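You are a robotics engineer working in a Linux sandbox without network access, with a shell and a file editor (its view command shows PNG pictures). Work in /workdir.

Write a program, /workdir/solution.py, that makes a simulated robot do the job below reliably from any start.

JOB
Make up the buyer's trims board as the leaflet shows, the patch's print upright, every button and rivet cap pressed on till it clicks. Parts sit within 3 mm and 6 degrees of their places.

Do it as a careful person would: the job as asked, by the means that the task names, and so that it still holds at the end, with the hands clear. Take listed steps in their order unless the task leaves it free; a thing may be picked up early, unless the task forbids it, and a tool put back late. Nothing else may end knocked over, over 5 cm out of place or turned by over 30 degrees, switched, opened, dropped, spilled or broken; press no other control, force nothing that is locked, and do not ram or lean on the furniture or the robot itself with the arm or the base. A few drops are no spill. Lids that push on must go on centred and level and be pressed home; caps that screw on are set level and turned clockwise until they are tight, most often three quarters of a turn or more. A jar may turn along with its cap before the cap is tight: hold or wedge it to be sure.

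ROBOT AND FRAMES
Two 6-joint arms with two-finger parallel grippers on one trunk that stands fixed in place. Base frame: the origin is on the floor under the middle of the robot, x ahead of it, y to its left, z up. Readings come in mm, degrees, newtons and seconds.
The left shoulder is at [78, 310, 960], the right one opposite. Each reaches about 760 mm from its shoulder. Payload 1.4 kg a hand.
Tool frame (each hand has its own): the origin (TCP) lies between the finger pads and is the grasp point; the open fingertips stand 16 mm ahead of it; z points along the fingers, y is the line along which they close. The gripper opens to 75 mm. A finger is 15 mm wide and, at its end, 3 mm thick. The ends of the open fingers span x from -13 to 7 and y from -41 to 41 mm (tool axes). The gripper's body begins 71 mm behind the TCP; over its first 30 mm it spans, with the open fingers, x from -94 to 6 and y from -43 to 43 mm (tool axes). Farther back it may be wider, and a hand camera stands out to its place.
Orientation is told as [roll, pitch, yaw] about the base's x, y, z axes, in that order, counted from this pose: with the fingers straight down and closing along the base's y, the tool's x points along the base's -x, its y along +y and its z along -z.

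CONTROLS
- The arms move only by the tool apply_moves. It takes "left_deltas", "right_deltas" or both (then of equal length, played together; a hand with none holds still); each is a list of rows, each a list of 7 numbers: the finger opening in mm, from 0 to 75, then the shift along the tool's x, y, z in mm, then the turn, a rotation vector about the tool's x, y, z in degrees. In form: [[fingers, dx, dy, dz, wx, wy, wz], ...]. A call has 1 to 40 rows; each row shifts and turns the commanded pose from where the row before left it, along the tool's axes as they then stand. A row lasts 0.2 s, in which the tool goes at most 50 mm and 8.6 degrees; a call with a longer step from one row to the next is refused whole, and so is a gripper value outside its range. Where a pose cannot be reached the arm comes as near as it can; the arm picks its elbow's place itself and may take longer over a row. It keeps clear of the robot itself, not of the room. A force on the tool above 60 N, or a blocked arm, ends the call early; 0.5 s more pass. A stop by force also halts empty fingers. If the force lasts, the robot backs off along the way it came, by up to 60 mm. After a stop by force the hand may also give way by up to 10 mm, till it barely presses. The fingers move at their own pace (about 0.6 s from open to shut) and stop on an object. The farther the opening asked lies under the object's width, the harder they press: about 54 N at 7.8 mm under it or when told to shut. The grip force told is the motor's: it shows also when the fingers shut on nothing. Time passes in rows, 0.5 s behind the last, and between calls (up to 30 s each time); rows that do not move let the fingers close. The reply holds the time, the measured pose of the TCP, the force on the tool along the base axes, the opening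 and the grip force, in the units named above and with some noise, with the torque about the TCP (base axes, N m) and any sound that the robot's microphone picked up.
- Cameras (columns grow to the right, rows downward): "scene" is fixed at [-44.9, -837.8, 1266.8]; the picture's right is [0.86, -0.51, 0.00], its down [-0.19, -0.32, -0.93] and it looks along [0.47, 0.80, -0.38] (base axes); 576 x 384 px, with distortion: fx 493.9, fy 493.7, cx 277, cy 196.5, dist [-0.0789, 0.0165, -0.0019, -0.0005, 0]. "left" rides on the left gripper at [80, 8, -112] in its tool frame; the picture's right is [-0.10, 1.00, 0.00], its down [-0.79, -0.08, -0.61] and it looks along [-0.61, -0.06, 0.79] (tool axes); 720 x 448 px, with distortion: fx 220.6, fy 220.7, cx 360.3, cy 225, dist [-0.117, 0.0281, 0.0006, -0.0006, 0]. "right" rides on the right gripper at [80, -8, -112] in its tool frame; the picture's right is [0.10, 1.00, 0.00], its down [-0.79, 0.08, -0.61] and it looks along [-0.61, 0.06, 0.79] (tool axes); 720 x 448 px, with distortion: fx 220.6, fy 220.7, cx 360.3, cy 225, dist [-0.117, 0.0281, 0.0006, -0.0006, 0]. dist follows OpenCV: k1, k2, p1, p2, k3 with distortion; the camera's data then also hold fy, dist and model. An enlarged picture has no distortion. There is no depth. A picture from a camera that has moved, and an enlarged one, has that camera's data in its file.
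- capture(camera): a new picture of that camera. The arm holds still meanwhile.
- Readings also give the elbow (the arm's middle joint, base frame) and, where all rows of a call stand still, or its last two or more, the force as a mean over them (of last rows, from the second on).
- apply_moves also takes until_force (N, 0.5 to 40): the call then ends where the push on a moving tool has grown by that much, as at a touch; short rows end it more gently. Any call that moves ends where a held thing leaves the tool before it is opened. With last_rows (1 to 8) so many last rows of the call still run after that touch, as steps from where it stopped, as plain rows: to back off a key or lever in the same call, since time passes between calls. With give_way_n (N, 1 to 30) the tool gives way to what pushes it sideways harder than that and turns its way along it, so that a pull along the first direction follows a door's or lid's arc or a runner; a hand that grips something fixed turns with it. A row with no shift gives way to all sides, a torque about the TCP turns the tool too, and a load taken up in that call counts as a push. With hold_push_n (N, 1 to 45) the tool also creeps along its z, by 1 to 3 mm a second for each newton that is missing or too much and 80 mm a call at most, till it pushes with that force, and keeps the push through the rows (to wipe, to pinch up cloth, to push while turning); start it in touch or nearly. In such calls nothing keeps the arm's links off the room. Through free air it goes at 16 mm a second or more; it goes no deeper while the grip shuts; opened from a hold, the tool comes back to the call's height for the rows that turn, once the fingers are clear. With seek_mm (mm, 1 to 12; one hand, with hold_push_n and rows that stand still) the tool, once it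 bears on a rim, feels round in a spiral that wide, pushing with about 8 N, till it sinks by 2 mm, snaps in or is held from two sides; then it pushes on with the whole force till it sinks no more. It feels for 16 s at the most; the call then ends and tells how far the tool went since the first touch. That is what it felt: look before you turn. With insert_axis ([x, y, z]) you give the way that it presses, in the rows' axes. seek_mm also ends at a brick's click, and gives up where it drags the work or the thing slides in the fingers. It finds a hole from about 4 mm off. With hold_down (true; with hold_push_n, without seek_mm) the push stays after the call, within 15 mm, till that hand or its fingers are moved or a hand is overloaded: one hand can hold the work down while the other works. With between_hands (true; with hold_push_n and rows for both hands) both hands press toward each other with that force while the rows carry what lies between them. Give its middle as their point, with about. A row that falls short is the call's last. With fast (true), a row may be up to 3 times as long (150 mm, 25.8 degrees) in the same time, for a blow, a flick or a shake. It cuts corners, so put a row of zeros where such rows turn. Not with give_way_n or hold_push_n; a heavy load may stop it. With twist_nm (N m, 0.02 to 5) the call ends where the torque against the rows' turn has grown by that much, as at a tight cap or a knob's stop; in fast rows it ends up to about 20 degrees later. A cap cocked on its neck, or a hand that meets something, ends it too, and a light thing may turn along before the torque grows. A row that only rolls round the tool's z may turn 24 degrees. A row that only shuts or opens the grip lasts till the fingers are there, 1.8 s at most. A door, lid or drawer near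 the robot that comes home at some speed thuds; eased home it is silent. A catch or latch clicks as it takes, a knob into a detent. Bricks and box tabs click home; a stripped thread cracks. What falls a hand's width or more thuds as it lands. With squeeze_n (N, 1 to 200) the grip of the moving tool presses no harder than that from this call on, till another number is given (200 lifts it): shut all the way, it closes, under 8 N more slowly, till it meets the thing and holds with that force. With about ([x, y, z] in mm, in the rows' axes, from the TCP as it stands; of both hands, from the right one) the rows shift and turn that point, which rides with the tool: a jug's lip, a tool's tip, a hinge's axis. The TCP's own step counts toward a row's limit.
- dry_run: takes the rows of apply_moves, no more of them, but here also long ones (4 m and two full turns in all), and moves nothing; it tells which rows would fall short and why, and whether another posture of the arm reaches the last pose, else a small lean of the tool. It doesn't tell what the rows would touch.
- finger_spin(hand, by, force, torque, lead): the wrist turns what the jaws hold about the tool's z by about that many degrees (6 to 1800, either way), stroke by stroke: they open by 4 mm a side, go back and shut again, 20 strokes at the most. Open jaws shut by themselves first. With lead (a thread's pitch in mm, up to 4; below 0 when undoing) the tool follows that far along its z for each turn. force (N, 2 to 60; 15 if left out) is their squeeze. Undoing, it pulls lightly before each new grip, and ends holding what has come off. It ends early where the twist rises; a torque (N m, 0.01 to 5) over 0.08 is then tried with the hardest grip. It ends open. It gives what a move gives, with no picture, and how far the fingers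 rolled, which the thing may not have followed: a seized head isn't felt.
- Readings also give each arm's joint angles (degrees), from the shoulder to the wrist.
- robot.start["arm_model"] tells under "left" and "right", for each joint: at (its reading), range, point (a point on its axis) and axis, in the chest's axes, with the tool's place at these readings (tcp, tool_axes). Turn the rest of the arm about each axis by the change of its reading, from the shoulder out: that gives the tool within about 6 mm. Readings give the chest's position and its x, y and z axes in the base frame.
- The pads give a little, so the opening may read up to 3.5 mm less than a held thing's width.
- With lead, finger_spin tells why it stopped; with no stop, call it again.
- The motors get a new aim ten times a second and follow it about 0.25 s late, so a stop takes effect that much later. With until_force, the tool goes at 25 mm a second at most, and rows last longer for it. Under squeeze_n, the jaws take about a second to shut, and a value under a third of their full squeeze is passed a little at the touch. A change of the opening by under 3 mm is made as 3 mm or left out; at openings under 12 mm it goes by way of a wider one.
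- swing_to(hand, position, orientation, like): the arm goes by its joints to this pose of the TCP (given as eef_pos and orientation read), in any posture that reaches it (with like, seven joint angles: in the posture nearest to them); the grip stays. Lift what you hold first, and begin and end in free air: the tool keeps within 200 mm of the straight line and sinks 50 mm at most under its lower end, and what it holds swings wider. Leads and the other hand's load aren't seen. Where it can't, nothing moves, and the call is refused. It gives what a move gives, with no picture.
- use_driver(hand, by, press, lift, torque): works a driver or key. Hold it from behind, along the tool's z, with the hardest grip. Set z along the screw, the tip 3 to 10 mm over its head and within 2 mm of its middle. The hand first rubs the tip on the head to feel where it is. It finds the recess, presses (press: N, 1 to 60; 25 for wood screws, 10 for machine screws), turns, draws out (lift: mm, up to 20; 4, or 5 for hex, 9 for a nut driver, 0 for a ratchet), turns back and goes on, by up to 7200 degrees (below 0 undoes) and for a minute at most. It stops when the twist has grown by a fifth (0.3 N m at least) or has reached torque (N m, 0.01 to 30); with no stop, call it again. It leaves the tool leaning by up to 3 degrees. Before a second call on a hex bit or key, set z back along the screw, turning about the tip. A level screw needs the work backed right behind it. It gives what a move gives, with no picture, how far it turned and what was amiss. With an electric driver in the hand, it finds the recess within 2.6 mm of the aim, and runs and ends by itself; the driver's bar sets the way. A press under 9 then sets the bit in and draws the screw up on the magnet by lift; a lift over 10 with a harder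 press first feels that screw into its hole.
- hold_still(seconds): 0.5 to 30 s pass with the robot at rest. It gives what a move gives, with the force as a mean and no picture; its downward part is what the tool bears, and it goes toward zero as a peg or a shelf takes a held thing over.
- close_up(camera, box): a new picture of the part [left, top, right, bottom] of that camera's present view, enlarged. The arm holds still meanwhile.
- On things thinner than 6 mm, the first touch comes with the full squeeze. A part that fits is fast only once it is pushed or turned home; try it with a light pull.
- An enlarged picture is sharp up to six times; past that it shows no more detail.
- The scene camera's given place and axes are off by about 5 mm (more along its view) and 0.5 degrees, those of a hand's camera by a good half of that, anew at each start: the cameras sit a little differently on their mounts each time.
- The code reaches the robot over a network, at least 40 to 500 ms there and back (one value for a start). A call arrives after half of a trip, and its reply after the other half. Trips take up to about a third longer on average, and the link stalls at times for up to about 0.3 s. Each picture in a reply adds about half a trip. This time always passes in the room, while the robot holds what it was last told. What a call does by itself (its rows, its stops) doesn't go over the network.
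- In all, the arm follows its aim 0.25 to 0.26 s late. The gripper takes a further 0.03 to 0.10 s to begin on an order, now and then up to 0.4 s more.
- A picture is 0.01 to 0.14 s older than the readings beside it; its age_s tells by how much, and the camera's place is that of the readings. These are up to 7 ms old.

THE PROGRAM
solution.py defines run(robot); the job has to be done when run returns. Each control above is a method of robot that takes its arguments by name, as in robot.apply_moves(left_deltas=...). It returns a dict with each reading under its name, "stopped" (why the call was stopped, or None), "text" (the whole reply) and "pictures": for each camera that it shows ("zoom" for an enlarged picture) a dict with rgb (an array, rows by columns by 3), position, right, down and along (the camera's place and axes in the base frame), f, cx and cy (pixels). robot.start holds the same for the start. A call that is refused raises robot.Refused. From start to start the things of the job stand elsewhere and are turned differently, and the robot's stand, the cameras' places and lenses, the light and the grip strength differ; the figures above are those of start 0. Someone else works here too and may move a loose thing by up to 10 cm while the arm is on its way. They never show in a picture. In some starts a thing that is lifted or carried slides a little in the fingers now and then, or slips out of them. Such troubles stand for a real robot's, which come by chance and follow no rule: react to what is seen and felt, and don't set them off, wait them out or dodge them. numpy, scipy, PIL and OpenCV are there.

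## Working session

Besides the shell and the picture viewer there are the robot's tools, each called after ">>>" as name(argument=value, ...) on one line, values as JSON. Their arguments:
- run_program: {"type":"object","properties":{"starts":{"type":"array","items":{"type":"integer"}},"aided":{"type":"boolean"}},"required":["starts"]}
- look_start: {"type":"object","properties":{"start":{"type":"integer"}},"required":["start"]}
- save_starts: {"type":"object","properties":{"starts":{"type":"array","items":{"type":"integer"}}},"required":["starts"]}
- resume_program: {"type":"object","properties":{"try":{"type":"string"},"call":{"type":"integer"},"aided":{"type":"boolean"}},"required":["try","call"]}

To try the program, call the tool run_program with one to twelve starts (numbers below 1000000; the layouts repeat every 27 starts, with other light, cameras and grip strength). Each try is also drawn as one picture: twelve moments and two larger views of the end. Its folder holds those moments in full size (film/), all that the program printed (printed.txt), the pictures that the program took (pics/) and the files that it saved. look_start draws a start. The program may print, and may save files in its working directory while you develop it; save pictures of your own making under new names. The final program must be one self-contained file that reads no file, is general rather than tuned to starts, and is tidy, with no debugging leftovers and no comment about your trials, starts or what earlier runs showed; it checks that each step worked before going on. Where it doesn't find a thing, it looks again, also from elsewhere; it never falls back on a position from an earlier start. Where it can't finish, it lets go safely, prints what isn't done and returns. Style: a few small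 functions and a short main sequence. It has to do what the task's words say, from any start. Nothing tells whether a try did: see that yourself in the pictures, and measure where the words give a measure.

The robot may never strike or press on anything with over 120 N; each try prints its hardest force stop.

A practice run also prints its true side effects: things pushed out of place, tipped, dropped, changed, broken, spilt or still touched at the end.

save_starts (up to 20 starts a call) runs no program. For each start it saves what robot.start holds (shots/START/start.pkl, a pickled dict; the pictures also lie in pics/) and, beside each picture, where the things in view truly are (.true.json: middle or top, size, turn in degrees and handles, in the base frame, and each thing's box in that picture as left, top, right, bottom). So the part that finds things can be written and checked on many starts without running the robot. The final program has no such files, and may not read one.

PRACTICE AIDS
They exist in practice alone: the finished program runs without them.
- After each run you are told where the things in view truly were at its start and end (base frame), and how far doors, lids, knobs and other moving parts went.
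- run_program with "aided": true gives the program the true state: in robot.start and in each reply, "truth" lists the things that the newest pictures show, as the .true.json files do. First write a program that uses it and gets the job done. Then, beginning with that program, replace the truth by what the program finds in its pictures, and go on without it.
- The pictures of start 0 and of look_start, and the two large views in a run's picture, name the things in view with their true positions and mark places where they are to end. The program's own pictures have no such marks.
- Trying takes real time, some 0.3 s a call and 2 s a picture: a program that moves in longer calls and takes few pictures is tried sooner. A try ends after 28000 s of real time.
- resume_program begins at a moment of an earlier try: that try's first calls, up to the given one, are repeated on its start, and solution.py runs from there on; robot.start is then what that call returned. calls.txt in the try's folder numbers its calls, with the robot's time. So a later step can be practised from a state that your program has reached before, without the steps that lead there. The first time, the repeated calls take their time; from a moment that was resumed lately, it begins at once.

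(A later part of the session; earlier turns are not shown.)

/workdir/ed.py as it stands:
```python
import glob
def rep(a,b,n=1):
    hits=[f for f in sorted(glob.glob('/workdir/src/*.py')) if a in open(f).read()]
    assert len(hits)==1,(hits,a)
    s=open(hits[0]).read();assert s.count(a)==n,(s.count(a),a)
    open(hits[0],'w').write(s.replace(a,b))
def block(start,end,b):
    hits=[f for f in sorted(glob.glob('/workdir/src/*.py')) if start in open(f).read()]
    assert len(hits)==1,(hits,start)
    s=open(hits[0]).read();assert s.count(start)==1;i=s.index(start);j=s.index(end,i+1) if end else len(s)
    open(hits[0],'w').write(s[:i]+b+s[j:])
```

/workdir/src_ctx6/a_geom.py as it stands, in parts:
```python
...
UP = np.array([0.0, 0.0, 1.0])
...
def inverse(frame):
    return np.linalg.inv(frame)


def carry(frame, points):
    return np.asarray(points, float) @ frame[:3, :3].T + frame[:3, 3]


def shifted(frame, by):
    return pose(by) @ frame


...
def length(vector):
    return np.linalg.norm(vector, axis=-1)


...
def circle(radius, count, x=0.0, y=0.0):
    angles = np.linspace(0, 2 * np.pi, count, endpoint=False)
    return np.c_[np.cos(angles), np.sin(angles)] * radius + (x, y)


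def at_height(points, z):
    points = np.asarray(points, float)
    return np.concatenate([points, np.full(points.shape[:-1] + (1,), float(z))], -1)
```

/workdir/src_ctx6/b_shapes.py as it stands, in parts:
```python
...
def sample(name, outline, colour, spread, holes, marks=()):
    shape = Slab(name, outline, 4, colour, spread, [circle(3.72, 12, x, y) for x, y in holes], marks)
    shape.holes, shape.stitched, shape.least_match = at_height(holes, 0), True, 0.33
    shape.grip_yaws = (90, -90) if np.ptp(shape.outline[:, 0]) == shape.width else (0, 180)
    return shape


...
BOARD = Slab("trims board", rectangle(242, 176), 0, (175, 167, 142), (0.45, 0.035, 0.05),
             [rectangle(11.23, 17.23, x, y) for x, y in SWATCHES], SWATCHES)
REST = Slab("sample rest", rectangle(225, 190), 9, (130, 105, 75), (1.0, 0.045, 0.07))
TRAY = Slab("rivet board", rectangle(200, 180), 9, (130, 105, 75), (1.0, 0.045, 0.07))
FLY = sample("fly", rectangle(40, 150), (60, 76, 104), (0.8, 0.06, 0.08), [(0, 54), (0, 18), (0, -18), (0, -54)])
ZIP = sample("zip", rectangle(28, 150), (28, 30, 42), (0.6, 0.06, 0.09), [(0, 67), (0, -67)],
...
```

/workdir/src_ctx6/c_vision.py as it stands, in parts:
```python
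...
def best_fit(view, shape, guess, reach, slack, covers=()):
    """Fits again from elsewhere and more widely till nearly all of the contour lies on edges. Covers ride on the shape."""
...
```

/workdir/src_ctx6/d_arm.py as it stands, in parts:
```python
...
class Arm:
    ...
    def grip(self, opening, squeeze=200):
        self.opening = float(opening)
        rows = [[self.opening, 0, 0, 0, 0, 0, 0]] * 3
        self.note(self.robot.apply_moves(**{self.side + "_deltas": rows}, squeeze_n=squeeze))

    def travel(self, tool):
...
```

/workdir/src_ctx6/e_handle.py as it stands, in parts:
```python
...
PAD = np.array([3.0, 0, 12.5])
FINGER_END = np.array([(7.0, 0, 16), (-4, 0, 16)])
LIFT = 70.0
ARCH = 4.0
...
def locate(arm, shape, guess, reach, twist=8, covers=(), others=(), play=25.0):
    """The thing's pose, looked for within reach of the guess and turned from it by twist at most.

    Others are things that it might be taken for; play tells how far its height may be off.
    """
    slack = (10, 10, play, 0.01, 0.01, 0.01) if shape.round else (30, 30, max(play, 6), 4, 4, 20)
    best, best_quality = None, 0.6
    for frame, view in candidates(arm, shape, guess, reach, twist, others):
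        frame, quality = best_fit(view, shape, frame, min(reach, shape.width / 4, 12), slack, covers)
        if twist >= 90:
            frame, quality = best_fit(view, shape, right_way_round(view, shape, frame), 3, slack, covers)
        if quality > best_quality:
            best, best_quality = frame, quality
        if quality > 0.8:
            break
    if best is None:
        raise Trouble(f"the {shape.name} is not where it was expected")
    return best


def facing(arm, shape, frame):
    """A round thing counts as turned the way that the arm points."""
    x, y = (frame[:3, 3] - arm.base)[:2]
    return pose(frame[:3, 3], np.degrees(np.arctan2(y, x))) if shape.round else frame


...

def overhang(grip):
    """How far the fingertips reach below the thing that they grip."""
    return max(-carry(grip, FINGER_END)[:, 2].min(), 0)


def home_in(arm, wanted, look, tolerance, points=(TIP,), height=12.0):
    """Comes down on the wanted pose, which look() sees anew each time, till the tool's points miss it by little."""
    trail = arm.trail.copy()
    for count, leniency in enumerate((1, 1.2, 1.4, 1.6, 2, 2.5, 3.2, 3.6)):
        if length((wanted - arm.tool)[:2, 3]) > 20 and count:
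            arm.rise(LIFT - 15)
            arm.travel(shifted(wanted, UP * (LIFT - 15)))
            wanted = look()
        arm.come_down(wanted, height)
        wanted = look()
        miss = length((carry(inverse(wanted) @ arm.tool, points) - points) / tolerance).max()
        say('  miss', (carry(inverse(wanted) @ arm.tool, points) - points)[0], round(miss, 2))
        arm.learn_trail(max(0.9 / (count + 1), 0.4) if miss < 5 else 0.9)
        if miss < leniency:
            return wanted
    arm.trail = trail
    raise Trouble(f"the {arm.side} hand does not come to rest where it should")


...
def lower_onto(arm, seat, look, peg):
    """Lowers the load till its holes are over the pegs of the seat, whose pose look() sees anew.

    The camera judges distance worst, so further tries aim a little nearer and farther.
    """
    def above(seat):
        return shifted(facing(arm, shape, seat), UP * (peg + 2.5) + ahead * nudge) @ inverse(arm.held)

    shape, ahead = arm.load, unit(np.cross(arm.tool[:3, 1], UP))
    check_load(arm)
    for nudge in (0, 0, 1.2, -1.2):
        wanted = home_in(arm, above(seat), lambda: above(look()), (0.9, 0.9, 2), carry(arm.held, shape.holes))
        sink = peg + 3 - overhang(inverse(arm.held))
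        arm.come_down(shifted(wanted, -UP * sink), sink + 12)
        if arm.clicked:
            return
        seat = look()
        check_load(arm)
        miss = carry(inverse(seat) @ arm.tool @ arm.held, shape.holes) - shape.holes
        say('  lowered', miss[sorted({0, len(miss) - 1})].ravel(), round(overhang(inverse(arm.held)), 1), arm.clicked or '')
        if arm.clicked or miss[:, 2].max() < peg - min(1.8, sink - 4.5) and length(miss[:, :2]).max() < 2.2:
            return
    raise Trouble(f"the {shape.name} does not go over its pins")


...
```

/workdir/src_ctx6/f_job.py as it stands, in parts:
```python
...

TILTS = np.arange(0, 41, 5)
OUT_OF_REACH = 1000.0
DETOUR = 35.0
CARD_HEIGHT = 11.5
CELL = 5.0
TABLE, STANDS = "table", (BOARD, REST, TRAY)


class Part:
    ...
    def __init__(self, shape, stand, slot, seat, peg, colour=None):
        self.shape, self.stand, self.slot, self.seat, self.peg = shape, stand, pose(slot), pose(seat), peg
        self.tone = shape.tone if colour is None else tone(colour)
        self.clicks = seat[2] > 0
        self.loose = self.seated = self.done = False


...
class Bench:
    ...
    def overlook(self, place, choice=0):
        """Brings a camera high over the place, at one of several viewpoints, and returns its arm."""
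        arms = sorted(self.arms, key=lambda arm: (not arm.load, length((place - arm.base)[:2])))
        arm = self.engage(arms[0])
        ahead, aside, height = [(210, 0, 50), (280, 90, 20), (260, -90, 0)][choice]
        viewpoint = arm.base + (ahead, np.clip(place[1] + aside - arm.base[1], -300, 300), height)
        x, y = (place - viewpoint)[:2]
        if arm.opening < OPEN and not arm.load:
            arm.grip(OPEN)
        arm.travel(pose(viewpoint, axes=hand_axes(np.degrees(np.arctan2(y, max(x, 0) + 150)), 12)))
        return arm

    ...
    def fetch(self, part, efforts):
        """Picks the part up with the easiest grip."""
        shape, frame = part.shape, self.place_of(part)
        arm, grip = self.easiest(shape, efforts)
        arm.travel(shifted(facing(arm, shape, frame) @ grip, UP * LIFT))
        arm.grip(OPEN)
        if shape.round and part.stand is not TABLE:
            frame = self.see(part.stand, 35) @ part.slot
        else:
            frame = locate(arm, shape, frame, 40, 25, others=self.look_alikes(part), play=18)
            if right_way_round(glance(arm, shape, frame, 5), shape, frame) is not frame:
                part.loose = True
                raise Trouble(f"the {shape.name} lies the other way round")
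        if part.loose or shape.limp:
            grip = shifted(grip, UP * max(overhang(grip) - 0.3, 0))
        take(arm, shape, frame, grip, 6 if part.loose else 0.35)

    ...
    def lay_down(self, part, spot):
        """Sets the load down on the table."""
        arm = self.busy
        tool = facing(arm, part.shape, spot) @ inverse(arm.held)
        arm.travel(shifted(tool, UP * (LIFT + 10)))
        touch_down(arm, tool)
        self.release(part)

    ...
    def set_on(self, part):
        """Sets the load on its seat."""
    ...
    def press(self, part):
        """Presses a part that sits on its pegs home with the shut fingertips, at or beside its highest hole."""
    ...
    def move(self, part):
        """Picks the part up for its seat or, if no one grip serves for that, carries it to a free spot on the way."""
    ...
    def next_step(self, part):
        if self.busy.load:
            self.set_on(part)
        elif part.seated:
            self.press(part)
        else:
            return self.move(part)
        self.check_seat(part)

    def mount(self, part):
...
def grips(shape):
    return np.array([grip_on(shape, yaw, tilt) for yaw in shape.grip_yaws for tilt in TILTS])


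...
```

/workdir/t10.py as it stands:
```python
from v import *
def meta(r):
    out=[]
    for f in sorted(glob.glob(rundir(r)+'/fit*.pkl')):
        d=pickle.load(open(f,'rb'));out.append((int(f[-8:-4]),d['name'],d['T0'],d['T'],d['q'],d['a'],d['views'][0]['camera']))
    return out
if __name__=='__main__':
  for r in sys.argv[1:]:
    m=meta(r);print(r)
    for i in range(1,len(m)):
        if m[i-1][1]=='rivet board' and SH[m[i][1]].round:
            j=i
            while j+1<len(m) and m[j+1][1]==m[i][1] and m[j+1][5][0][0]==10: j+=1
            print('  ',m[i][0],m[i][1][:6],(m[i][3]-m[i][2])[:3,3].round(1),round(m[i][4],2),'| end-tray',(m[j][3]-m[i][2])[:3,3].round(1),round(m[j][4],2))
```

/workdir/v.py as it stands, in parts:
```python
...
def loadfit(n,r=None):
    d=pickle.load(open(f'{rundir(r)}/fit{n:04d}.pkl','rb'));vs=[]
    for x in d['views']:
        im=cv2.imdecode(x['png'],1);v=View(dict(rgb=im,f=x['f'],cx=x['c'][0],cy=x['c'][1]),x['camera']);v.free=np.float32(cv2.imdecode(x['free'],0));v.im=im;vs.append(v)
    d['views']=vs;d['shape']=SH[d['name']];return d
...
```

View /tmp/a.png

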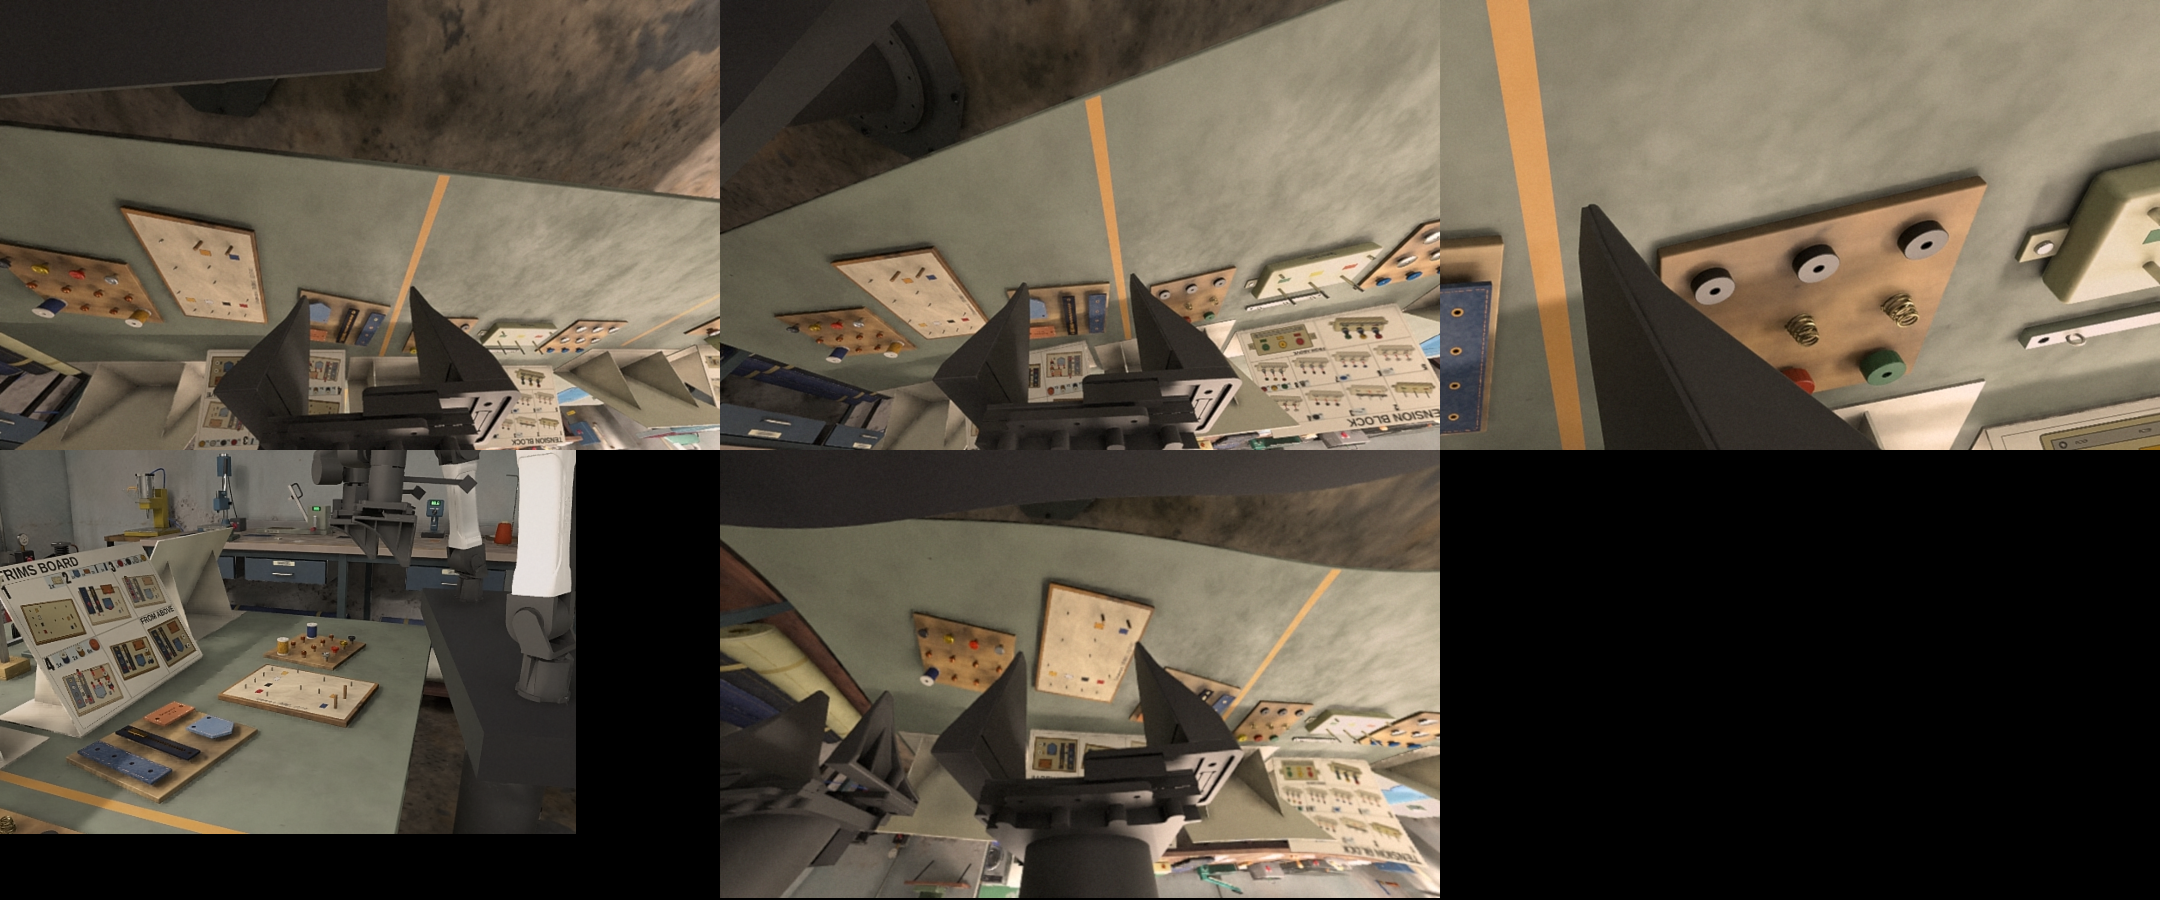

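```bash
cd /workdir && python3 sm.py 040_start116 | cut -c1-170 | head -70; cat sm.py; cat pk2.py
```

```text
[0/4] calib [1.7 -3.96 1.55] [0.02]
[0/8] calib [1.7 -3.96 1.54] [0.02]
[0/12] calib [1.7 -3.97 1.54] [0.02]
[0/16] calib [1.69 -3.97 1.57] [0.02]
[0/22] calib [-2.05 4.35 4.33] [0.01]
[0/26] calib [-2.07 4.36 4.34] [0.01]
[0/30] calib [-2.03 4.35 4.37] [0.03]
[0/34] calib [-2.03 4.35 4.37] [0.03]
[4/40] orient [0.6 0.22 0.28 0.34 0.95 0.85 0.29 0.53]
[9/45] orient [0.96 0.22 0.69 0.14 0.96 0.9 0.69 0.26]
[14/52] orient [0.89 0.51 0.62 0.44 0.89 0.83 0.62 0.44]
[15/53] survey [(array([0., 0., 0.]), 0), (array([433., 119., 759.]), 165), (array([549., 390., 743.]), -101), (array([481., -150., 743.]), -122)]
[15/54] tones [5.49 0.14 0.23 5.83 0.02 0.04 4.8 0.02 0.02 5.43 0.37 0.]
[15/54] tones [4.93 0.19 0.28 4.46 -0.03 -0.1]
[15/54] ===== pocket [22. -24.]
[15/54] grip left yaw 90 tilt 5 0.4
   miss 2.95 0.57 0.61
[19/71] pinch 54.8 52.9
[19/73] pinch 55.8 55.9
[19/75] pinch 55.2 55.1
[19/75] gripped [-1.68 1.53 -0.4] 55.1
[21/81] held q0.93 [-0.11 0.83 -0.27] [-3.2 -0.5 0.] 55.1
   miss 1.13 0.85
[25/88] held q0.98 [-0.06 -0.28 1.33] [5.1 0.8 0.] 55.1
[25/88] lowered [-0.93 -0.32 8.59 -0.93 -0.38 8.03] 4.6
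   miss 1.32 0.64
[29/95] held q0.60 [-0.85 0.78 -3.42] [5.5 8.8 -3.5] 54.8
[29/95] lowered [0.65 2.35 10.37 0.1 0.13 4.35] 0
   miss 3.59 1.85 1.36
[34/104] held q0.67 [-1.22 0.91 -4.7] [8. 1.3 -4.3] 54.8
[34/104] lowered [0.55 2.56 7.12 0.44 -0.04 6.12] 0
   miss 1.99 0.78
[38/111] held q0.71 [0.22 3.37 1.97] [7.9 6.2 -2.6] 54.8
[38/111] lowered [0.58 1.82 10.69 0.33 0.11 6.61] 0
[38/111] (trouble) the pocket does not go over its pins
[38/111] TROUBLE the pocket does not go over its pins
[41/119] held q0.06 [1.37 0.75 0.77] [0.5 -0.4 -0.5] 55.1
[41/119] (trouble) the pocket does not sit well in the fingers
[41/119] TROUBLE the pocket does not sit well in the fingers
[43/126] spot [305.03 -53.12 745.98] 180 9.590868865006037 159
[43/127] no swing
[43/128] (trouble) the left arm cannot reach there
[43/128] TROUBLE the left arm cannot reach there
[45/136] spot [330.85 -51.18 745.93] 140 9.542333746143427 159
[45/137] no swing
[45/138] (trouble) the left arm cannot reach there
[45/138] TROUBLE the left arm cannot reach there
[47/146] spot [330.96 -51.18 745.84] 140 9.53941246284619 159
[47/147] no swing
[47/148] (trouble) the left arm cannot reach there
[47/148] TROUBLE the left arm cannot reach there
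[49/156] spot [305.24 -52.85 746.18] 180 9.5898423091119 159
[49/157] no swing
[49/158] (trouble) the left arm cannot reach there
[49/158] TROUBLE the left arm cannot reach there
[51/166] spot [306.23 -51.22 746.05] 180 9.573841178112392 159
[51/167] no swing
[51/168] (trouble) the left arm cannot reach there
[51/168] TROUBLE the left arm cannot reach there
[53/176] spot [331.16 -50.88 745.83] 140 9.533635440387563 159
[53/177] no swing
[53/178] (trouble) the left arm cannot reach there
[53/178] TROUBLE the left arm cannot reach there
[55/186] spot [305.17 -53.35 746.08] 180 9.596523299582753 159
[55/187] no swing
[55/188] (trouble) the left arm cannot reach there
[55/188] TROUBLE the left arm cannot reach there
[57/196] spot [331.02 -51.45 745.77] 140 9.537252885741681 159
[57/197] no swing
[57/198] (trouble) the left arm cannot reach there
import sys,re,glob
f=sorted(glob.glob('/workdir/runs/*'+sys.argv[1]))[-1]+'/log.txt'
pat=sys.argv[2] if len(sys.argv)>2 else None
out=[];ms=[]
for l in open(f):
    l=re.sub(r' +',' ',l.rstrip()).replace('[ ','[').replace(' ]',']')
    if re.match(r'\[\d+/\d+\] miss',l): ms.append(l.split()[-1]);continue
    if re.match(r'\[\d+/\d+\] slide \[',l): continue
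    if ms: out.append('   miss '+' '.join(ms));ms=[]
    out.append(l[:170])
txt='\n'.join(out)
secs=re.split(r'\n(?=\[\d+/\d+\] =====)',txt)
print('\n'.join(s for s in secs if not pat or re.search(pat,s)))
import glob,re,sys
for r in sorted(sum([glob.glob(f'/workdir/runs/{a}*') for a in sys.argv[2:]],[])):
    t=open(r+'/log.txt').read();t=re.sub(r' +',' ',t).replace('[ ','[').replace(' ]',']')
    for m in re.finditer(r'===== '+sys.argv[1]+r'.*?(?====== (?!work)|\Z)',t,re.S):
        o=[];last=''
        for l in m[0].split('\n'):
            w=l.split(' ')
            if len(w)<2: continue
            n=[[float(x) for x in g.split()] for g in re.findall(r'\[([-\d. e+]+)\]',l)]
            if w[1]=='grip': o.append(f"{w[2][0].upper()}{w[4]}t{w[6]}")
            if w[1]=='gripped' and float(w[-1])>20: o.append('w'+w[-1])
            if w[1]=='lowered': v=n[0];o.append(f"L({(v[0]+v[-3])/2:.1f},{(v[1]+v[-2])/2:.1f} z{v[2]:.1f}/{v[-1]:.1f} o{l.split(']')[-1].strip()})")
            if w[1]=='seat': v=n[0];o.append(f"S({(v[0]+v[-3])/2:.1f},{(v[1]+v[-2])/2:.1f} z{v[2]:.1f}/{v[-1]:.1f})")
            if w[1]=='TROUBLE': o.append('T:'+' '.join(w[-4:]))
            if w[1] in('spot','hunted'): o.append(w[1])
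        print(r[14:].replace('_start','_'),' '.join(o)[:330])
```

```bash
cd /workdir && python3 pk2.py pocket 037 038 040 | cut -c1-220
```

```text
037_1 L120t10 L90t10 w55.2 L(-0.5,-0.6 z8.9/8.9 o7.6) S(-0.8,1.1 z-0.2/-0.1)
037_11 L90t15 w55.2 L(-0.6,0.6 z13.8/13.1 o11.5) L(-0.5,0.2 z12.6/12.5 o11.7) T:where it was expected hunted spot R-90t10 w55.3 L90t10 w55.0 L(-0.3,0.5 z5.0/4.8 o3.6) S(0.6,0.1 z0.0/0.0)
037_13 L30t15 L90t5 w55.0 L(0.1,0.3 z5.0/4.4 o4.6) S(-0.9,-0.2 z-0.0/0.0)
037_14 R300t25 spot L90t15 w54.8 L-90t15 T:now the measured one hunted L-90t20 w54.4 T:arm cannot reach there spot hunted L-90t20 T:where it was expected hunted L-90t20 T:where it was expected hunted L-90t20 w54.9 L(-2.1
037_16 L330t10 L90t10 w54.3 L(0.1,0.7 z8.6/8.7 o7.8) S(-0.8,0.0 z0.1/0.0)
037_20 spot L90t10 w54.9 R-90t5 w54.9 T:now the measured one L(0.3,-0.1 z5.5/3.2 o7.2) S(0.9,-0.4 z-0.3/-0.3)
037_21 L90t5 w54.3 L(0.9,-0.1 z8.5/8.3 o6.4) L(-1.3,1.1 z9.9/8.9 o4.7) T:well in the fingers T:well in the fingers spot hunted L90t10 w54.3 L(-0.8,1.6 z6.3/6.1 o5.4) S(-0.4,0.5 z0.0/0.1)
037_22 L255t10 spot L90t10 w54.5 L-90t5 w55.2 T:now the measured one L(0.2,-0.8 z4.9/4.6 o5.1) S(-0.4,0.4 z-0.2/-0.3)
037_24 spot L90t5 w54.7 L-90t20 T:now the measured one hunted L-90t20 w55.0 T:now the measured one spot hunted R90t20 w54.5 T:rest where it should spot hunted R90t20 T:now the measured one hunted L-90t20 T:now the measur
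037_25 L90t0 w54.4 L(0.6,0.8 z7.2/7.1 o6.3) S(-0.8,0.9 z-0.2/-0.2)
037_26 L90t0 w55.4 T:well in the fingers T:well in the fingers spot hunted L90t0 w55.1 T:now the measured one spot hunted L90t0 w54.5 L(-0.4,-0.2 z7.5/6.9 o2.3) S(-0.7,0.4 z-0.5/-0.4)
037_5 L45t15 L90t10 w55.0 L(-0.5,-0.7 z8.3/8.6 o2.4) L(-0.3,0.8 z2.6/1.5 o5.4) S(-0.9,-0.0 z0.0/0.0)
038_0 L45t20 L90t5 w55.0 L(-0.0,-0.4 z8.2/8.1 o4.6) L(-0.7,-0.0 z4.9/4.4 o4.8) S(-0.4,-0.3 z-0.2/-0.2)
038_10 R135t25 L90t10 w54.1 L(-0.4,-0.9 z8.8/8.9 o6.4) L(-0.4,-0.3 z8.4/6.4 o6.6) T:well in the fingers T:well in the fingers spot hunted L90t5 w54.5 L(-0.7,0.6 z6.8/6.4 o5.7) S(-0.9,0.3 z-0.3/-0.3)
038_13 L30t15 L90t5 w54.8 L(-0.3,1.0 z5.8/5.8 o5.5) S(-0.9,0.0 z-0.0/0.0)
038_14 R300t25 spot L90t15 w55.4 R-90t10 w54.8 L(-1.4,0.9 z9.2/9.1 o6.3) L(-0.5,-0.1 z7.5/6.9 o6.7) S(-0.1,0.0 z0.0/-0.0)
038_16 L330t10 L90t5 w54.9 L(-0.5,-1.0 z8.8/8.7 o6.7) L(-0.0,-1.1 z8.7/8.8 o6.9) L(0.4,1.2 z5.6/5.5 o7.5) S(-0.5,0.1 z0.0/-0.0)
038_20 spot L90t5 w54.9 R-90t5 w54.3 L(-0.5,0.1 z4.5/3.7 o5.2) S(-0.5,-0.1 z-0.4/-0.5)
038_23 L45t15 L90t5 w55.2 L(-0.7,-0.8 z10.0/8.9 o7.4) L(0.7,0.0 z8.6/8.0 o7.4) S(-0.7,-0.2 z-0.2/-0.2)
038_24 spot L90t5 w54.7 R-90t5 w55.2 L(-0.2,-1.1 z1.8/2.4 o3.1) S(0.4,-0.8 z-0.2/-0.2)
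038_3 R120t30 L90t10 w54.9 L(-0.2,0.5 z6.4/6.2 o6.1) S(-0.5,-0.2 z0.1/0.1)
038_4 L90t5 w55.2 L(0.7,-0.6 z8.3/8.3 o4.6) L(0.4,-0.1 z3.8/3.7 o5.4) S(0.4,-0.4 z0.1/-0.0)
038_6 L180t20 L90t5 w55.0 L(-0.0,0.1 z6.3/6.6 o6.1) S(0.3,-0.0 z-0.0/-0.1)
038_7 L45t15 spot L90t5 w54.7 L90t0 w55.3 L(-0.2,0.5 z4.7/4.1 o4.2) S(0.7,0.4 z-0.1/-0.1)
040_109 L120t10 L90t5 w54.6 L(0.2,-0.0 z7.6/7.5 o6.3) S(0.7,-0.1 z-0.1/-0.1)
040_110 L120t10 L90t5 w54.7 L(0.8,-0.5 z8.4/8.5 o6.3) L(0.3,0.7 z8.6/8.0 o5.5) L(-1.0,2.5 z8.4/8.7 o4.1) L(-0.6,-0.2 z7.8/7.7 o3.1) S(-0.3,0.7 z-0.3/-0.4)
040_111 R120t30 L90t10 w55.2 L(0.5,-1.2 z9.1/9.1 o6.7) L(0.3,0.3 z5.6/5.5 o7.4) S(-0.5,0.1 z-0.2/-0.2)
040_113 L45t15 L90t5 w55.4 L(0.8,1.8 z11.0/10.3 o9.5) L(-0.5,0.5 z10.4/10.2 o9.5) S(-0.9,0.0 z-0.1/-0.2)
040_116 L90t5 w55.1 L(-0.9,-0.3 z8.6/8.0 o4.6) L(0.4,1.2 z10.4/4.3 o0) L(0.5,1.3 z7.1/6.1 o0) L(0.5,1.0 z10.7/6.6 o0) T:go over its pins T:well in the fingers spot T:arm cannot reach there spot T:arm cannot reach there s
040_117 spot L90t5 w55.2 L-90t5 w54.6 T:now the measured one L(-0.3,-0.3 z10.1/10.0 o7.9) L(0.5,-0.6 z10.7/10.9 o8.1) L(1.2,-0.6 z11.3/11.1 o8.0) L(-0.4,1.2 z10.9/11.1 o8.1) T:go over its pins spot hunted L-90t5 w56.0 T:
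040_119 L90t10 w54.7 L(0.1,-0.3 z8.2/8.3 o5.8) L(-0.8,-0.0 z8.2/6.3 o5.5) L(-1.2,4.2 z9.1/9.3 o8.3) L(-0.1,-2.0 z9.1/9.2 o8.9) S(3.9,-2.1 z8.1/8.3) L90t5 w55.2 L(-0.3,0.2 z6.3/6.0 o4.2) S(0.6,0.3 z-0.1/-0.2)
040_120 R120t20 L90t20 w54.9 L(0.1,-0.4 z8.3/8.2 o3.8) L(0.6,-0.2 z6.4/7.2 o1.7) S(0.1,-0.1 z-0.1/-0.2)
040_125 L120t10 L90t5 w54.9 L(0.4,-0.2 z8.2/8.2 o6.3) L(-1.0,0.3 z8.1/8.5 o6.3) L(-0.1,1.3 z6.3/8.5 o8.6) L(-1.1,-0.0 z11.4/8.8 o9.6) T:go over its pins L(-0.6,0.3 z10.2/9.5 o9.4) S(0.6,0.4 z-0.3/-0.3)
040_126 L270t10 spot L90t5 w55.2 L-90t5 w56.1 L(0.9,-0.3 z0.9/2.2 o0.6) S(-0.5,0.7 z0.2/0.2)
040_127 L105t10 L90t5 w54.2 L(-0.8,0.4 z8.5/8.6 o7.6) S(-0.7,0.9 z-0.4/-0.4)
```

```bash
cd /workdir; python3 st.py 040 | cut -c1-200 | tail -20; python3 - <<'E'
from t10 import *
import collections
for name in ('trims board','rivet board','sample rest'):
  allq=[];low=[]
  for r in sorted(glob.glob('/workdir/runs/040*'))+sorted(glob.glob('/workdir/runs/038*')):
    m=meta(r.split('/')[-1])
    for x in m:
        if x[1]==name and x[0]>16 and not r.endswith('123'):
            allq.append(x[4])
            if 0.6<x[4]<0.75: low.append((r.split('start')[-1],x[0],round(x[4],2),int(length((x[3]-x[2])[:3,3]))))
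  print(name,len(allq),np.histogram(allq,[-1,0,.4,.5,.6,.65,.7,.75,.8,.85,.9,1.01])[0]);print(low[:60])
E
```

```text
040_start120 g9 g9 g15 g9 P24 P33 P24 P42 P24 P33 | troubles 0
040_start123  | troubles 0
040_start125 g9 g15 P0 g15 P16 P10 g15 g0 g9 g9 g15 | troubles 2
040_start126 g4 g4 g4 g9 P42 P42 P24 P42 P33 P33 | troubles 0
040_start127 g9 g15 g9 g15 g15 g9 g9 g9 g15 g9 | troubles 0
pocket tries {1: 3, 4: 1, 2: 3, 5: 3} low sd [0.68 1.18 2.14] z [ 5.39  8.44 11.11] q [0.06 0.95] h1 [-0.06  0.83 -0.06] [0.16 0.96 1.97]
patch tries {1: 10} low sd [0.72 0.49 1.61] z [0.76 3.66 5.33] q [0.82 0.91] h1 [0.44 0.   0.2 ] [0.31 0.08 0.61]
zip tries {1: 10} low sd [0.39 0.3  1.35] z [-0.74  1.81  3.24] q [0.9  0.94] h1 [ 0.03 -0.01 -1.33] [0.06 0.48 0.22]
fly tries {9: 1, 1: 7, 3: 2} low sd [0.7  0.97 3.57] z [0.06 8.43 9.72] q [0.9  0.94] h1 [-0.03  0.09  0.15] [0.09 0.38 1.16]
gold tries {2: 1, 1: 9} low sd [0.37 0.53 0.96] z [0.77 1.12 2.92] q [0.81 0.96] h1 [-0.1  -0.01  0.28] [0.3  0.05 0.29]
silver tries {1: 10} low sd [0.21 0.47 0.76] z [0.66 1.19 2.79] q [0.91 0.96] h1 [-0.    0.02  0.19] [0.39 0.08 0.34]
black tries {1: 10} low sd [0.37 0.54 0.63] z [0.72 1.12 2.41] q [0.69 0.88] h1 [-0.01  0.04  0.2 ] [0.24 0.11 0.25]
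red tries {1: 10} low sd [0.42 0.43 0.96] z [0.73 1.12 3.39] q [0.54 0.93] h1 [-0.11 -0.01  0.28] [0.19 0.06 0.25]
rivet tries {1: 57, 2: 3} low sd [0.58 0.68 1.01] z [0.63 1.2  3.6 ] q [0.82 1.  ] h1 [0.01 0.   0.13] [0.26 0.04 0.26]
spool tries {1: 20} low sd [0.37 0.57 0.44] z [-0.01  0.44  1.38] q [0.67 0.83] h1 [-0.17 -0.15  0.14] [0.24 0.1  0.31]
home_in n [(1, 27), (2, 109), (3, 41), (4, 13), (5, 6), (6, 2)]
0 171 rms [1.11 2.96 0.93 0.67] slope -0.014118976895198088
1 62 rms [1.4  0.96 0.98 0.76] slope 0.04640269009518299
2 21 rms [1.5  1.08 1.54 0.68] slope 0.037387584111980565
3 8 rms [2.29 0.71 1.42 0.84] slope -0.5364746854956727
trims board 3415 [   0   86   71   16    4    2    3   18   19  412 2784]
[('117', 210, np.float64(0.66), 5), ('125', 118, np.float64(0.63), 18), ('0', 102, np.float64(0.72), 4), ('3', 139, np.float64(0.63), 24), ('3', 140, np.float64(0.63), 21), ('3', 377, np.float64(0.65), 18), ('3', 732, np.float64(0.66), 15), ('3', 812, np.float64(0.74), 3), ('3', 921, np.float64(0.7), 7)]
rivet board 355 [  0  27   3  12  13   5   7   4   7  11 266]
[('10', 18, np.float64(0.66), 34), ('3', 156, np.float64(0.64), 57), ('3', 191, np.float64(0.66), 11), ('3', 276, np.float64(0.65), 24), ('3', 315, np.float64(0.62), 82), ('3', 364, np.float64(0.62), 17), ('3', 419, np.float64(0.62), 4), ('3', 465, np.float64(0.64), 10), ('3', 471, np.float64(0.74), 53), ('3', 555, np.float64(0.74), 13), ('3', 583, np.float64(0.7), 4), ('3', 613, np.float64(0.63), 5), ('3', 620, np.float64(0.67), 6), ('3', 779, np.float64(0.75), 8), ('3', 794, np.float64(0.71), 7), ('3', 893, np.float64(0.64), 6), ('3', 941, np.float64(0.7), 2), ('3', 1010, np.float64(0.61), 23), ('3', 1039, np.float64(0.64), 12), ('3', 1130, np.float64(0.64), 3), ('3', 1194, np.float64(0.72), 8), ('3',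 1222, np.float64(0.64), 8), ('3', 1225, np.float64(0.7), 14), ('6', 17, np.float64(0.62), 26), ('6', 19, np.float64(0.62), 26)]
sample rest 346 [  0   9   2   2   0   0   1   9  16  47 260]
[('10', 81, np.float64(0.72), 22)]
```

```bash
cd /workdir && python3 - <<'E'
from t10 import *
import time
# all cases in which the first board fit failed: does a ring of starts find it?
for r in sorted(glob.glob('/workdir/runs/040*')):
    r=r.split('/')[-1]
    if r.endswith('123'): continue
    m=meta(r)
    for i,x in enumerate(m):
        if x[1] in('trims board','rivet board') and x[0]>16 and x[4]<0.7 and not (m[i-1][1]==x[1] and m[i-1][4]<0.7):
            j=i
            while j+1<len(m) and m[j+1][1]==x[1] and m[j][4]<0.8: j+=1
            d=loadfit(x[0],r);v=d['views'][0];t=time.time();res=[]
            for o in at_height(circle(22,5),0):
                T,q=best_fit(v,d['shape'],shifted(d['T0'],o),12,*d['a']);res.append(round(float(q),2))
                if q>.8: break
            print(r,x[0],x[1],[round(float(y[4]),2) for y in m[i:j+1]],(m[j][3]-x[2])[:3,3].round(),'ring',res,(T-x[2])[:3,3].round(),round(time.time()-t,1))
E
```

```text
040_start111 260 trims board [0.4, 0.93] [  8. -11.   2.] ring [0.43, 0.37, 0.06, 0.4, 0.95] [  8. -11.   2.] 1.5
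040_start117 109 trims board [0.51, 1.0] [ 0. 24.  7.] ring [0.3, 1.0] [ 0. 24.  7.] 0.4
040_start117 120 trims board [0.39, 0.94] [ -0. -19.  -4.] ring [0.42, 0.39, 0.42, 0.93] [ -0. -19.  -4.] 1.1
040_start117 129 trims board [0.49, 0.92] [ 2. 19.  4.] ring [0.27, 0.92] [ 2. 19.  4.] 0.4
040_start117 158 trims board [0.44, 0.89] [ -2. -17.  -3.] ring [0.41, 0.68, 0.27, 0.89] [ -2. -17.  -3.] 1.0
040_start117 167 trims board [0.45, 0.92] [ 0. 18. -2.] ring [0.14, 0.94] [ 0. 18. -1.] 0.4
040_start117 210 trims board [0.66, 0.9] [ -4. -11.   2.] ring [0.35, 0.48, 0.28, 0.9] [ -4. -11.   2.] 1.1
040_start117 219 trims board [0.44, 0.96] [ 5. 21.  2.] ring [0.46, 0.94] [ 5. 21.  3.] 0.4
040_start117 240 trims board [0.48, 0.95] [ -6. -16.   1.] ring [0.93] [ -6. -16.   1.] 0.3
040_start117 250 trims board [0.46, 0.91] [ 5. 16.  1.] ring [0.41, 0.92] [ 5. 16.  1.] 0.4
040_start117 265 trims board [0.53, 0.97] [ 7. 14. -1.] ring [0.99] [ 7. 14. -1.] 0.1
040_start117 273 trims board [0.52, 0.91] [ -2. -11.  -2.] ring [0.4, 0.42, 0.48, 0.95] [ -2. -11.  -2.] 1.1
040_start117 282 trims board [0.42, 0.94] [ 5. 10.  1.] ring [0.93] [ 5. 10.  1.] 0.1
040_start117 288 trims board [0.49, 0.99] [ -6. -11.  -1.] ring [0.43, 0.42, 0.99] [ -6. -11.  -1.] 1.0
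040_start119 89 trims board [0.35, 0.94] [ -7. -34.   0.] ring [0.21, 0.21, 0.29, 0.9] [ -7. -34.   0.] 1.1
040_start119 91 trims board [0.31, 0.95] [15.  4. -0.] ring [0.95] [15.  4. -0.] 0.0
040_start119 136 trims board [0.43, 0.9] [-8. 11. -7.] ring [0.43, 0.39, 0.93] [-8. 11. -7.] 0.7
040_start120 18 trims board [0.34, 0.95] [  6. -28.   3.] ring [0.23, 0.36, 0.28, 0.96] [  6. -28.   3.] 1.4
040_start120 145 trims board [0.51, 0.9] [ -5. -10.   0.] ring [0.11, 0.21, 0.1, 0.93] [ -5. -10.   0.] 1.0
040_start120 267 trims board [0.52, 0.95] [ 8. 15.  3.] ring [0.42, 0.95] [ 8. 15.  3.] 0.4
040_start120 269 trims board [0.42, 0.97] [  4. -14.   1.] ring [0.31, 0.44, 0.2, 0.94] [  4. -14.   1.] 1.1
040_start125 97 trims board [0.36, 0.94] [-2. 16.  9.] ring [0.49, 0.94] [-2. 16.  9.] 0.4
040_start125 116 trims board [0.3, 0.5, 0.63, 0.29] [51. 25.  7.] ring [0.32, 0.5, 0.43, 0.4, 0.38] [ 11. -23.  -2.] 1.8
040_start125 121 trims board [0.34, 0.41, 0.35, 0.42, 0.45, 0.53, 0.3, 0.22, 0.29, 0.97] [ 95. -47.  18.] ring [0.3, 0.38, 0.34, 0.47, 0.27] [  6. -17.  -5.] 1.7
040_start125 131 trims board [0.34, 0.93] [-6. 13.  7.] ring [0.38, 0.51, 0.5, 0.39, 0.22] [ 10. -24.  -5.] 1.5
040_start126 116 trims board [0.25, 0.94] [ 1. 19.  4.] ring [0.17, 0.95] [ 1. 19.  4.] 0.4
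```

```bash
cd /workdir && python3 - <<'E'
from ed import *
# viewpoints
rep("""        ahead, aside, height = [(210, 0, 50), (280, 90, 20), (260, -90, 0)][choice]""",
    """        ahead, aside, height, tilt = VIEWPOINTS[choice]""")
rep("""max(x, 0) + 150)), 12)))""","""max(x, 0) + 150)), tilt)))""")
rep("""TILTS = np.arange(0, 41, 5)
""","""TILTS = np.arange(0, 41, 5)
VIEWPOINTS = [(225, 0, 55, 18), (300, 90, 40, 28), (270, -90, 10, 22)]
""")
# quality at wide reach
rep("""    best, best_quality = None, 0.6
""","""    best, best_quality = None, 0.7 if shape in STANDS and reach > 8 else 0.6
""")
rep("""TABLE, STANDS = "table", (BOARD, REST, TRAY)
""","")
rep("""FLY = sample(""","""TABLE, STANDS = "table", (BOARD, REST, TRAY)
FLY = sample(""")
# overhang
rep("""FINGER_END = np.array([(7.0, 0, 16), (-4, 0, 16)])
""","")
block("def overhang(grip):","def home_in",'''def overhang(shape, grip):
    """How far the fingertips reach below the thing that they grip."""
    ends = [(x, side * shape.width / 2, 16) for x in (7, -4) for side in (-1, 1)]
    return max(-carry(grip, ends)[:, 2].min(), 0)


''')
rep("max(overhang(grip) - 0.3, 0)","max(overhang(shape, grip) - 0.3, 0)")
rep("overhang(inverse(arm.held))","overhang(shape, inverse(arm.held))",2)
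# limp
rep("ahead * nudge)","ahead * (nudge + 0.6 * shape.limp))")
rep("""        if arm.clicked or miss[:, 2].max() < peg - min(1.8, sink - 4.5) and length(miss[:, :2]).max() < 2.2:""",
"""        depth = min(0.7 if shape.limp else 1.8, sink - 4.5)
        if arm.clicked or miss[:, 2].max() < peg - depth and length(miss[:, :2]).max() < 2.2:""")
rep("""    The camera judges distance worst, so further tries aim a little nearer and farther.
""","""    The camera judges distance worst, so further tries aim a little nearer and farther.
    A limp thing gets no farther than onto the pegs' points, and slides down when it is let go.
""")
# nominal grip for laying down
rep("""        tool = facing(arm, part.shape, spot) @ inverse(arm.held)
        arm.travel(shifted(tool, UP * (LIFT + 10)))""","""        tool = facing(arm, part.shape, spot) @ grips(part.shape)[self.choice[1]]
        arm.travel(shifted(tool, UP * (LIFT + 10)))""")
E
grep -n "def touch_down" -A12 src/e_handle.py; grep -h "seat \[" runs/040*/log.txt runs/038*/log.txt | wc -l; python3 - <<'E'
import glob,re
for r in sorted(glob.glob('/workdir/runs/03[78]*')+glob.glob('/workdir/runs/040*')):
    t=open(r+'/log.txt').read()
    for s in re.split(r'===== (?!work)',t)[1:]:
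        n=len(re.findall(r'\] +seat \[',s))
        if n>1: print(r[-11:],s.split('\n')[0],n,[re.sub(' +',' ',x) for x in re.findall(r'seat (\[.*\].*)',s)][:5])
E
```

```text
181:def touch_down(arm, tool):
182-    """Lowers the hand, from a little above the pose, till it bears on something."""
183-    arm.come_down(shifted(tool, UP * 18))
184-    free_lag = (arm.read - arm.aim)[2, 3]
185-    for _ in range(14):
186-        arm.follow(line(arm.aim, shifted(arm.aim, -UP * 4), 2))
187-        if (arm.read - arm.aim)[2, 3] > free_lag + 4:
188-            return
189-
190-
191-def let_go(arm):
192-    width, arm.load = max(arm.width, arm.load.width), None
193-    arm.grip(width + 3)
277
037_start11 gold button [-94.  60.] 4 ['[-1.11 0.24 0.86] ', '[-0.44 0.16 0.03] ', '[-0.48 0.19 0.91] ', '[-0.7 -0.81 -0.47] ']
037_start26 silver button [-94.  24.] 3 ['[-0.39 0.48 0.88] ', '[-0.33 -0.54 0.45] ', '[-0.07 -0.62 -1.03] ']
037_start26 black button [-94. -12.] 2 ['[-0.42 0.2 1.08] ', '[-0.45 0.25 0.25] ']
037_start26 red button [-94. -48.] 3 ['[-0.36 -0.29 1.77] ', '[0.36 0.37 0.84] ', '[-0.38 0.18 0.07] ']
038_start10 silver button [-94.  24.] 3 ['[-1.15 0.66 0.76] ', '[-0.13 0.48 -0.49] ', '[-1.22 0.22 0.99] ']
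038_start13 gold button [-94.  60.] 2 ['[-0.63 0.35 0.94] ', '[-0.11 0.17 0.28] ']
038_start23 silver button [-94.  24.] 3 ['[0.23 0.78 1.01] ', '[ 0.17 0.96 -0.91] ', '[-0. 0.75 -0.71] ']
038_start23 black button [-94. -12.] 5 ['[-1.09 0.25 0.86] ', '[ 0.08 0.3 -0.15] ', '[ 0.16 0.23 -0.02] ', '[-0.65 0.12 1.02] ', '[ 0.73 0.18 -1.3 ] ']
038_start24 gold button [-94.  60.] 2 ['[0.67 0.52 0.76] ', '[ 0.48 -0.95 -1.31] ']
038_start24 silver button [-94.  24.] 2 ['[0.68 0.52 0.61] ', '[ 0.56 -0.38 -1.2 ] ']
40_start119 pocket [ 22. -24.] 2 ['[ 3.89 -2.39 8.12 3.89 -1.87 8.3 ] ', '[ 0.66 -0.51 -0.15 0.63 1.05 -0.19] ']
40_start119 black button [-94. -12.] 2 ['[-0.76 -1.01 0.68] ', '[-0.93 0.09 -1.06] ']
40_start125 black button [-94. -12.] 2 ['[-0.39 -1.05 1.02] ', '[-0.68 0.01 -0.97] ']
```

```bash
cd /workdir && grep -H -i "thud\|left the\|leaves\|slip" runs/03[3-9]*/log.txt runs/040*/log.txt | cut -c1-230 | head -40; grep -h TEXT runs/03[3-9]*/log.txt runs/040*/log.txt | sed 's/^\[[0-9\/]*\] //; s/[-0-9.]\+/N/g' | cut -c1-150 | sort | uniq -c | sort -rn | head -20
```

```text
runs/033_start18/log.txt:[58/234] TEXT apply_moves stopped in row 13 (left hand): the held thing left the tool; the commanded pose is now the measured one
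runs/033_start18/log.txt:[58/234] TROUBLE the left arm stopped in row 13 (left hand): the held thing left the tool; the commanded pose is now the measured one
runs/033_start9/log.txt:[41/146] TEXT apply_moves heard: thud
runs/037_start11/log.txt:[25/105] TEXT swing_to heard: thud
runs/037_start14/log.txt:[45/156] TEXT apply_moves stopped in row 3 (left hand): the held thing left the tool; the commanded pose is now the measured one
runs/037_start14/log.txt:[45/156] TROUBLE the left arm stopped in row 3 (left hand): the held thing left the tool; the commanded pose is now the measured one
runs/037_start20/log.txt:[24/119] TEXT apply_moves stopped in row 23 (right hand): the held thing left the tool; the commanded pose is now the measured one
runs/037_start20/log.txt:[24/119] TROUBLE the right arm stopped in row 23 (right hand): the held thing left the tool; the commanded pose is now the measured one
runs/037_start22/log.txt:[45/172] TEXT apply_moves stopped in row 22 (left hand): the held thing left the tool; the commanded pose is now the measured one
runs/037_start22/log.txt:[45/172] TROUBLE the left arm stopped in row 22 (left hand): the held thing left the tool; the commanded pose is now the measured one
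runs/037_start24/log.txt:[26/112] TEXT apply_moves stopped in row 1 (left hand): the held thing left the tool; the commanded pose is now the measured one
runs/037_start24/log.txt:[26/112] TROUBLE the left arm stopped in row 1 (left hand): the held thing left the tool; the commanded pose is now the measured one
runs/037_start24/log.txt:[45/147] TEXT apply_moves stopped in row 3 (left hand): the held thing left the tool; the commanded pose is now the measured one
runs/037_start24/log.txt:[45/147] TROUBLE the left arm stopped in row 3 (left hand): the held thing left the tool; the commanded pose is now the measured one
runs/037_start24/log.txt:[89/268] TEXT apply_moves stopped in row 3 (right hand): the held thing left the tool; the commanded pose is now the measured one
runs/037_start24/log.txt:[89/268] TROUBLE the right arm stopped in row 3 (right hand): the held thing left the tool; the commanded pose is now the measured one
runs/037_start24/log.txt:[104/298] TEXT apply_moves stopped in row 3 (left hand): the held thing left the tool; the commanded pose is now the measured one
runs/037_start24/log.txt:[104/298] TROUBLE the left arm stopped in row 3 (left hand): the held thing left the tool; the commanded pose is now the measured one
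runs/037_start24/log.txt:[134/383] TEXT apply_moves stopped in row 3 (left hand): the held thing left the tool; the commanded pose is now the measured one
runs/037_start24/log.txt:[134/383] TROUBLE the left arm stopped in row 3 (left hand): the held thing left the tool; the commanded pose is now the measured one
runs/037_start24/log.txt:[165/475] TEXT apply_moves stopped in row 4 (left hand): the held thing left the tool; the commanded pose is now the measured one
runs/037_start24/log.txt:[165/475] TROUBLE the left arm stopped in row 4 (left hand): the held thing left the tool; the commanded pose is now the measured one
runs/037_start24/log.txt:[215/635] TEXT apply_moves stopped in row 2 (right hand): the held thing left the tool; the commanded pose is now the measured one
runs/037_start24/log.txt:[215/635] TROUBLE the right arm stopped in row 2 (right hand): the held thing left the tool; the commanded pose is now the measured one
runs/037_start26/log.txt:[43/151] TEXT apply_moves stopped in row 21 (left hand): the held thing left the tool; the commanded pose is now the measured one
runs/037_start26/log.txt:[43/151] TROUBLE the left arm stopped in row 21 (left hand): the held thing left the tool; the commanded pose is now the measured one
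runs/040_start117/log.txt:[31/127] TEXT apply_moves stopped in row 22 (left hand): the held thing left the tool; the commanded pose is now the measured one
runs/040_start117/log.txt:[31/127] TROUBLE the left arm stopped in row 22 (left hand): the held thing left the tool; the commanded pose is now the measured one
runs/040_start117/log.txt:[64/223] TEXT apply_moves stopped in row 23 (left hand): the held thing left the tool; the commanded pose is now the measured one
runs/040_start117/log.txt:[64/223] TROUBLE the left arm stopped in row 23 (left hand): the held thing left the tool; the commanded pose is now the measured one
    384 TEXT apply_moves heard: snap
     28 TEXT apply_moves left hand out of reach, approached as far as the arm can: row N (row N: the arm would meet the robot's body; short by N mm and N degr
     11 TEXT apply_moves stopped in row N (left hand): the held thing left the tool; the commanded pose is now the measured one
      9 TEXT apply_moves right hand out of reach, approached as far as the arm can: row N (row N: the arm would meet the robot's body; short by N mm and N deg
      7 TEXT apply_moves right hand out of reach, approached as far as the arm can: row N (row N: the arm can't take that pose from this posture; short by N m
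      5 TEXT apply_moves left hand out of reach, approached as far as the arm can: row N (row N: joint N at its end (N is at the shoulder); short by N mm and 
      5 TEXT apply_moves heard: pop
      3 TEXT apply_moves stopped in row N (right hand): the held thing left the tool; the commanded pose is now the measured one
      3 TEXT apply_moves stopped in row N (right hand): the arm was blocked (hand on something outside); the commanded pose is now the measured one
      3 TEXT apply_moves stopped in row N (left hand): the force on the tool passed its limit at N N (the readings are from after the stop); the commanded pos
      3 TEXT apply_moves stopped in row N (left hand): the arm was blocked (hand on something outside); the commanded pose is now the measured one
      2 TEXT apply_moves left hand out of reach, approached as far as the arm can: row N (row N: the arm can't take that pose from this posture; short by N mm
      2 TEXT apply_moves heard: snap | stopped in row N (left hand): the force on the tool passed its limit at N N (the readings are from after the stop); the
      1 TEXT swing_to heard: thud
      1 TEXT apply_moves stopped in row N (right hand): the force on the tool passed its limit at N N (the readings are from after the stop); the commanded po
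      1 TEXT apply_moves right hand out of reach, approached as far as the arm can: row N (row N: joint N at its end (N is at the shoulder); short by N mm and
      1 TEXT apply_moves heard: thud
      1 TEXT apply_moves heard: snap | stopped in row N (left hand): the arm was blocked (hand on something outside); the commanded pose is now the measured o
```

```bash
cd /workdir && python3 - <<'E'
from ed import *
rep("""        if self.busy.load:
            self.set_on(part)
        elif part.seated:
            self.press(part)
        else:
            return self.move(part)""","""        if self.busy.load:
            self.set_on(part)
            part.presses_left = 9 if part.clicks else 2
        elif part.seated and part.presses_left:
            self.press(part)
            part.presses_left -= 1
        else:
            return self.move(part)""")
rep("""        self.clicks = seat[2] > 0
""","""        self.clicks, self.presses_left = seat[2] > 0, 2
""")
E
grep -n "seated" src/f_job.py; cat mainS.py; sh mk.sh mainS.py
```

```text
20:        self.loose = self.seated = self.done = False
327:        part.stand, part.slot, part.seated, part.done = BOARD, part.seat, False, part.clicks and arm.clicked
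333:            part.seated = length(miss[:, :2]).max() < (3.5 if shape.round else 2.5)
334:            part.done = arm.clicked if part.clicks else part.seated and miss[:, 2].max() < (4 if shape.round else 2)
415:        if not arm.load and not part.seated:
422:        elif part.seated and part.presses_left:


def run(robot):
    bench = Bench(robot)
    for arm in bench.arms:
        bench.engage(arm).calibrate()
    bench.survey()
    print([(bench.places[s][:3, 3].round().tolist(), round(yaw_of(bench.places[s]))) for s in STANDS])
```

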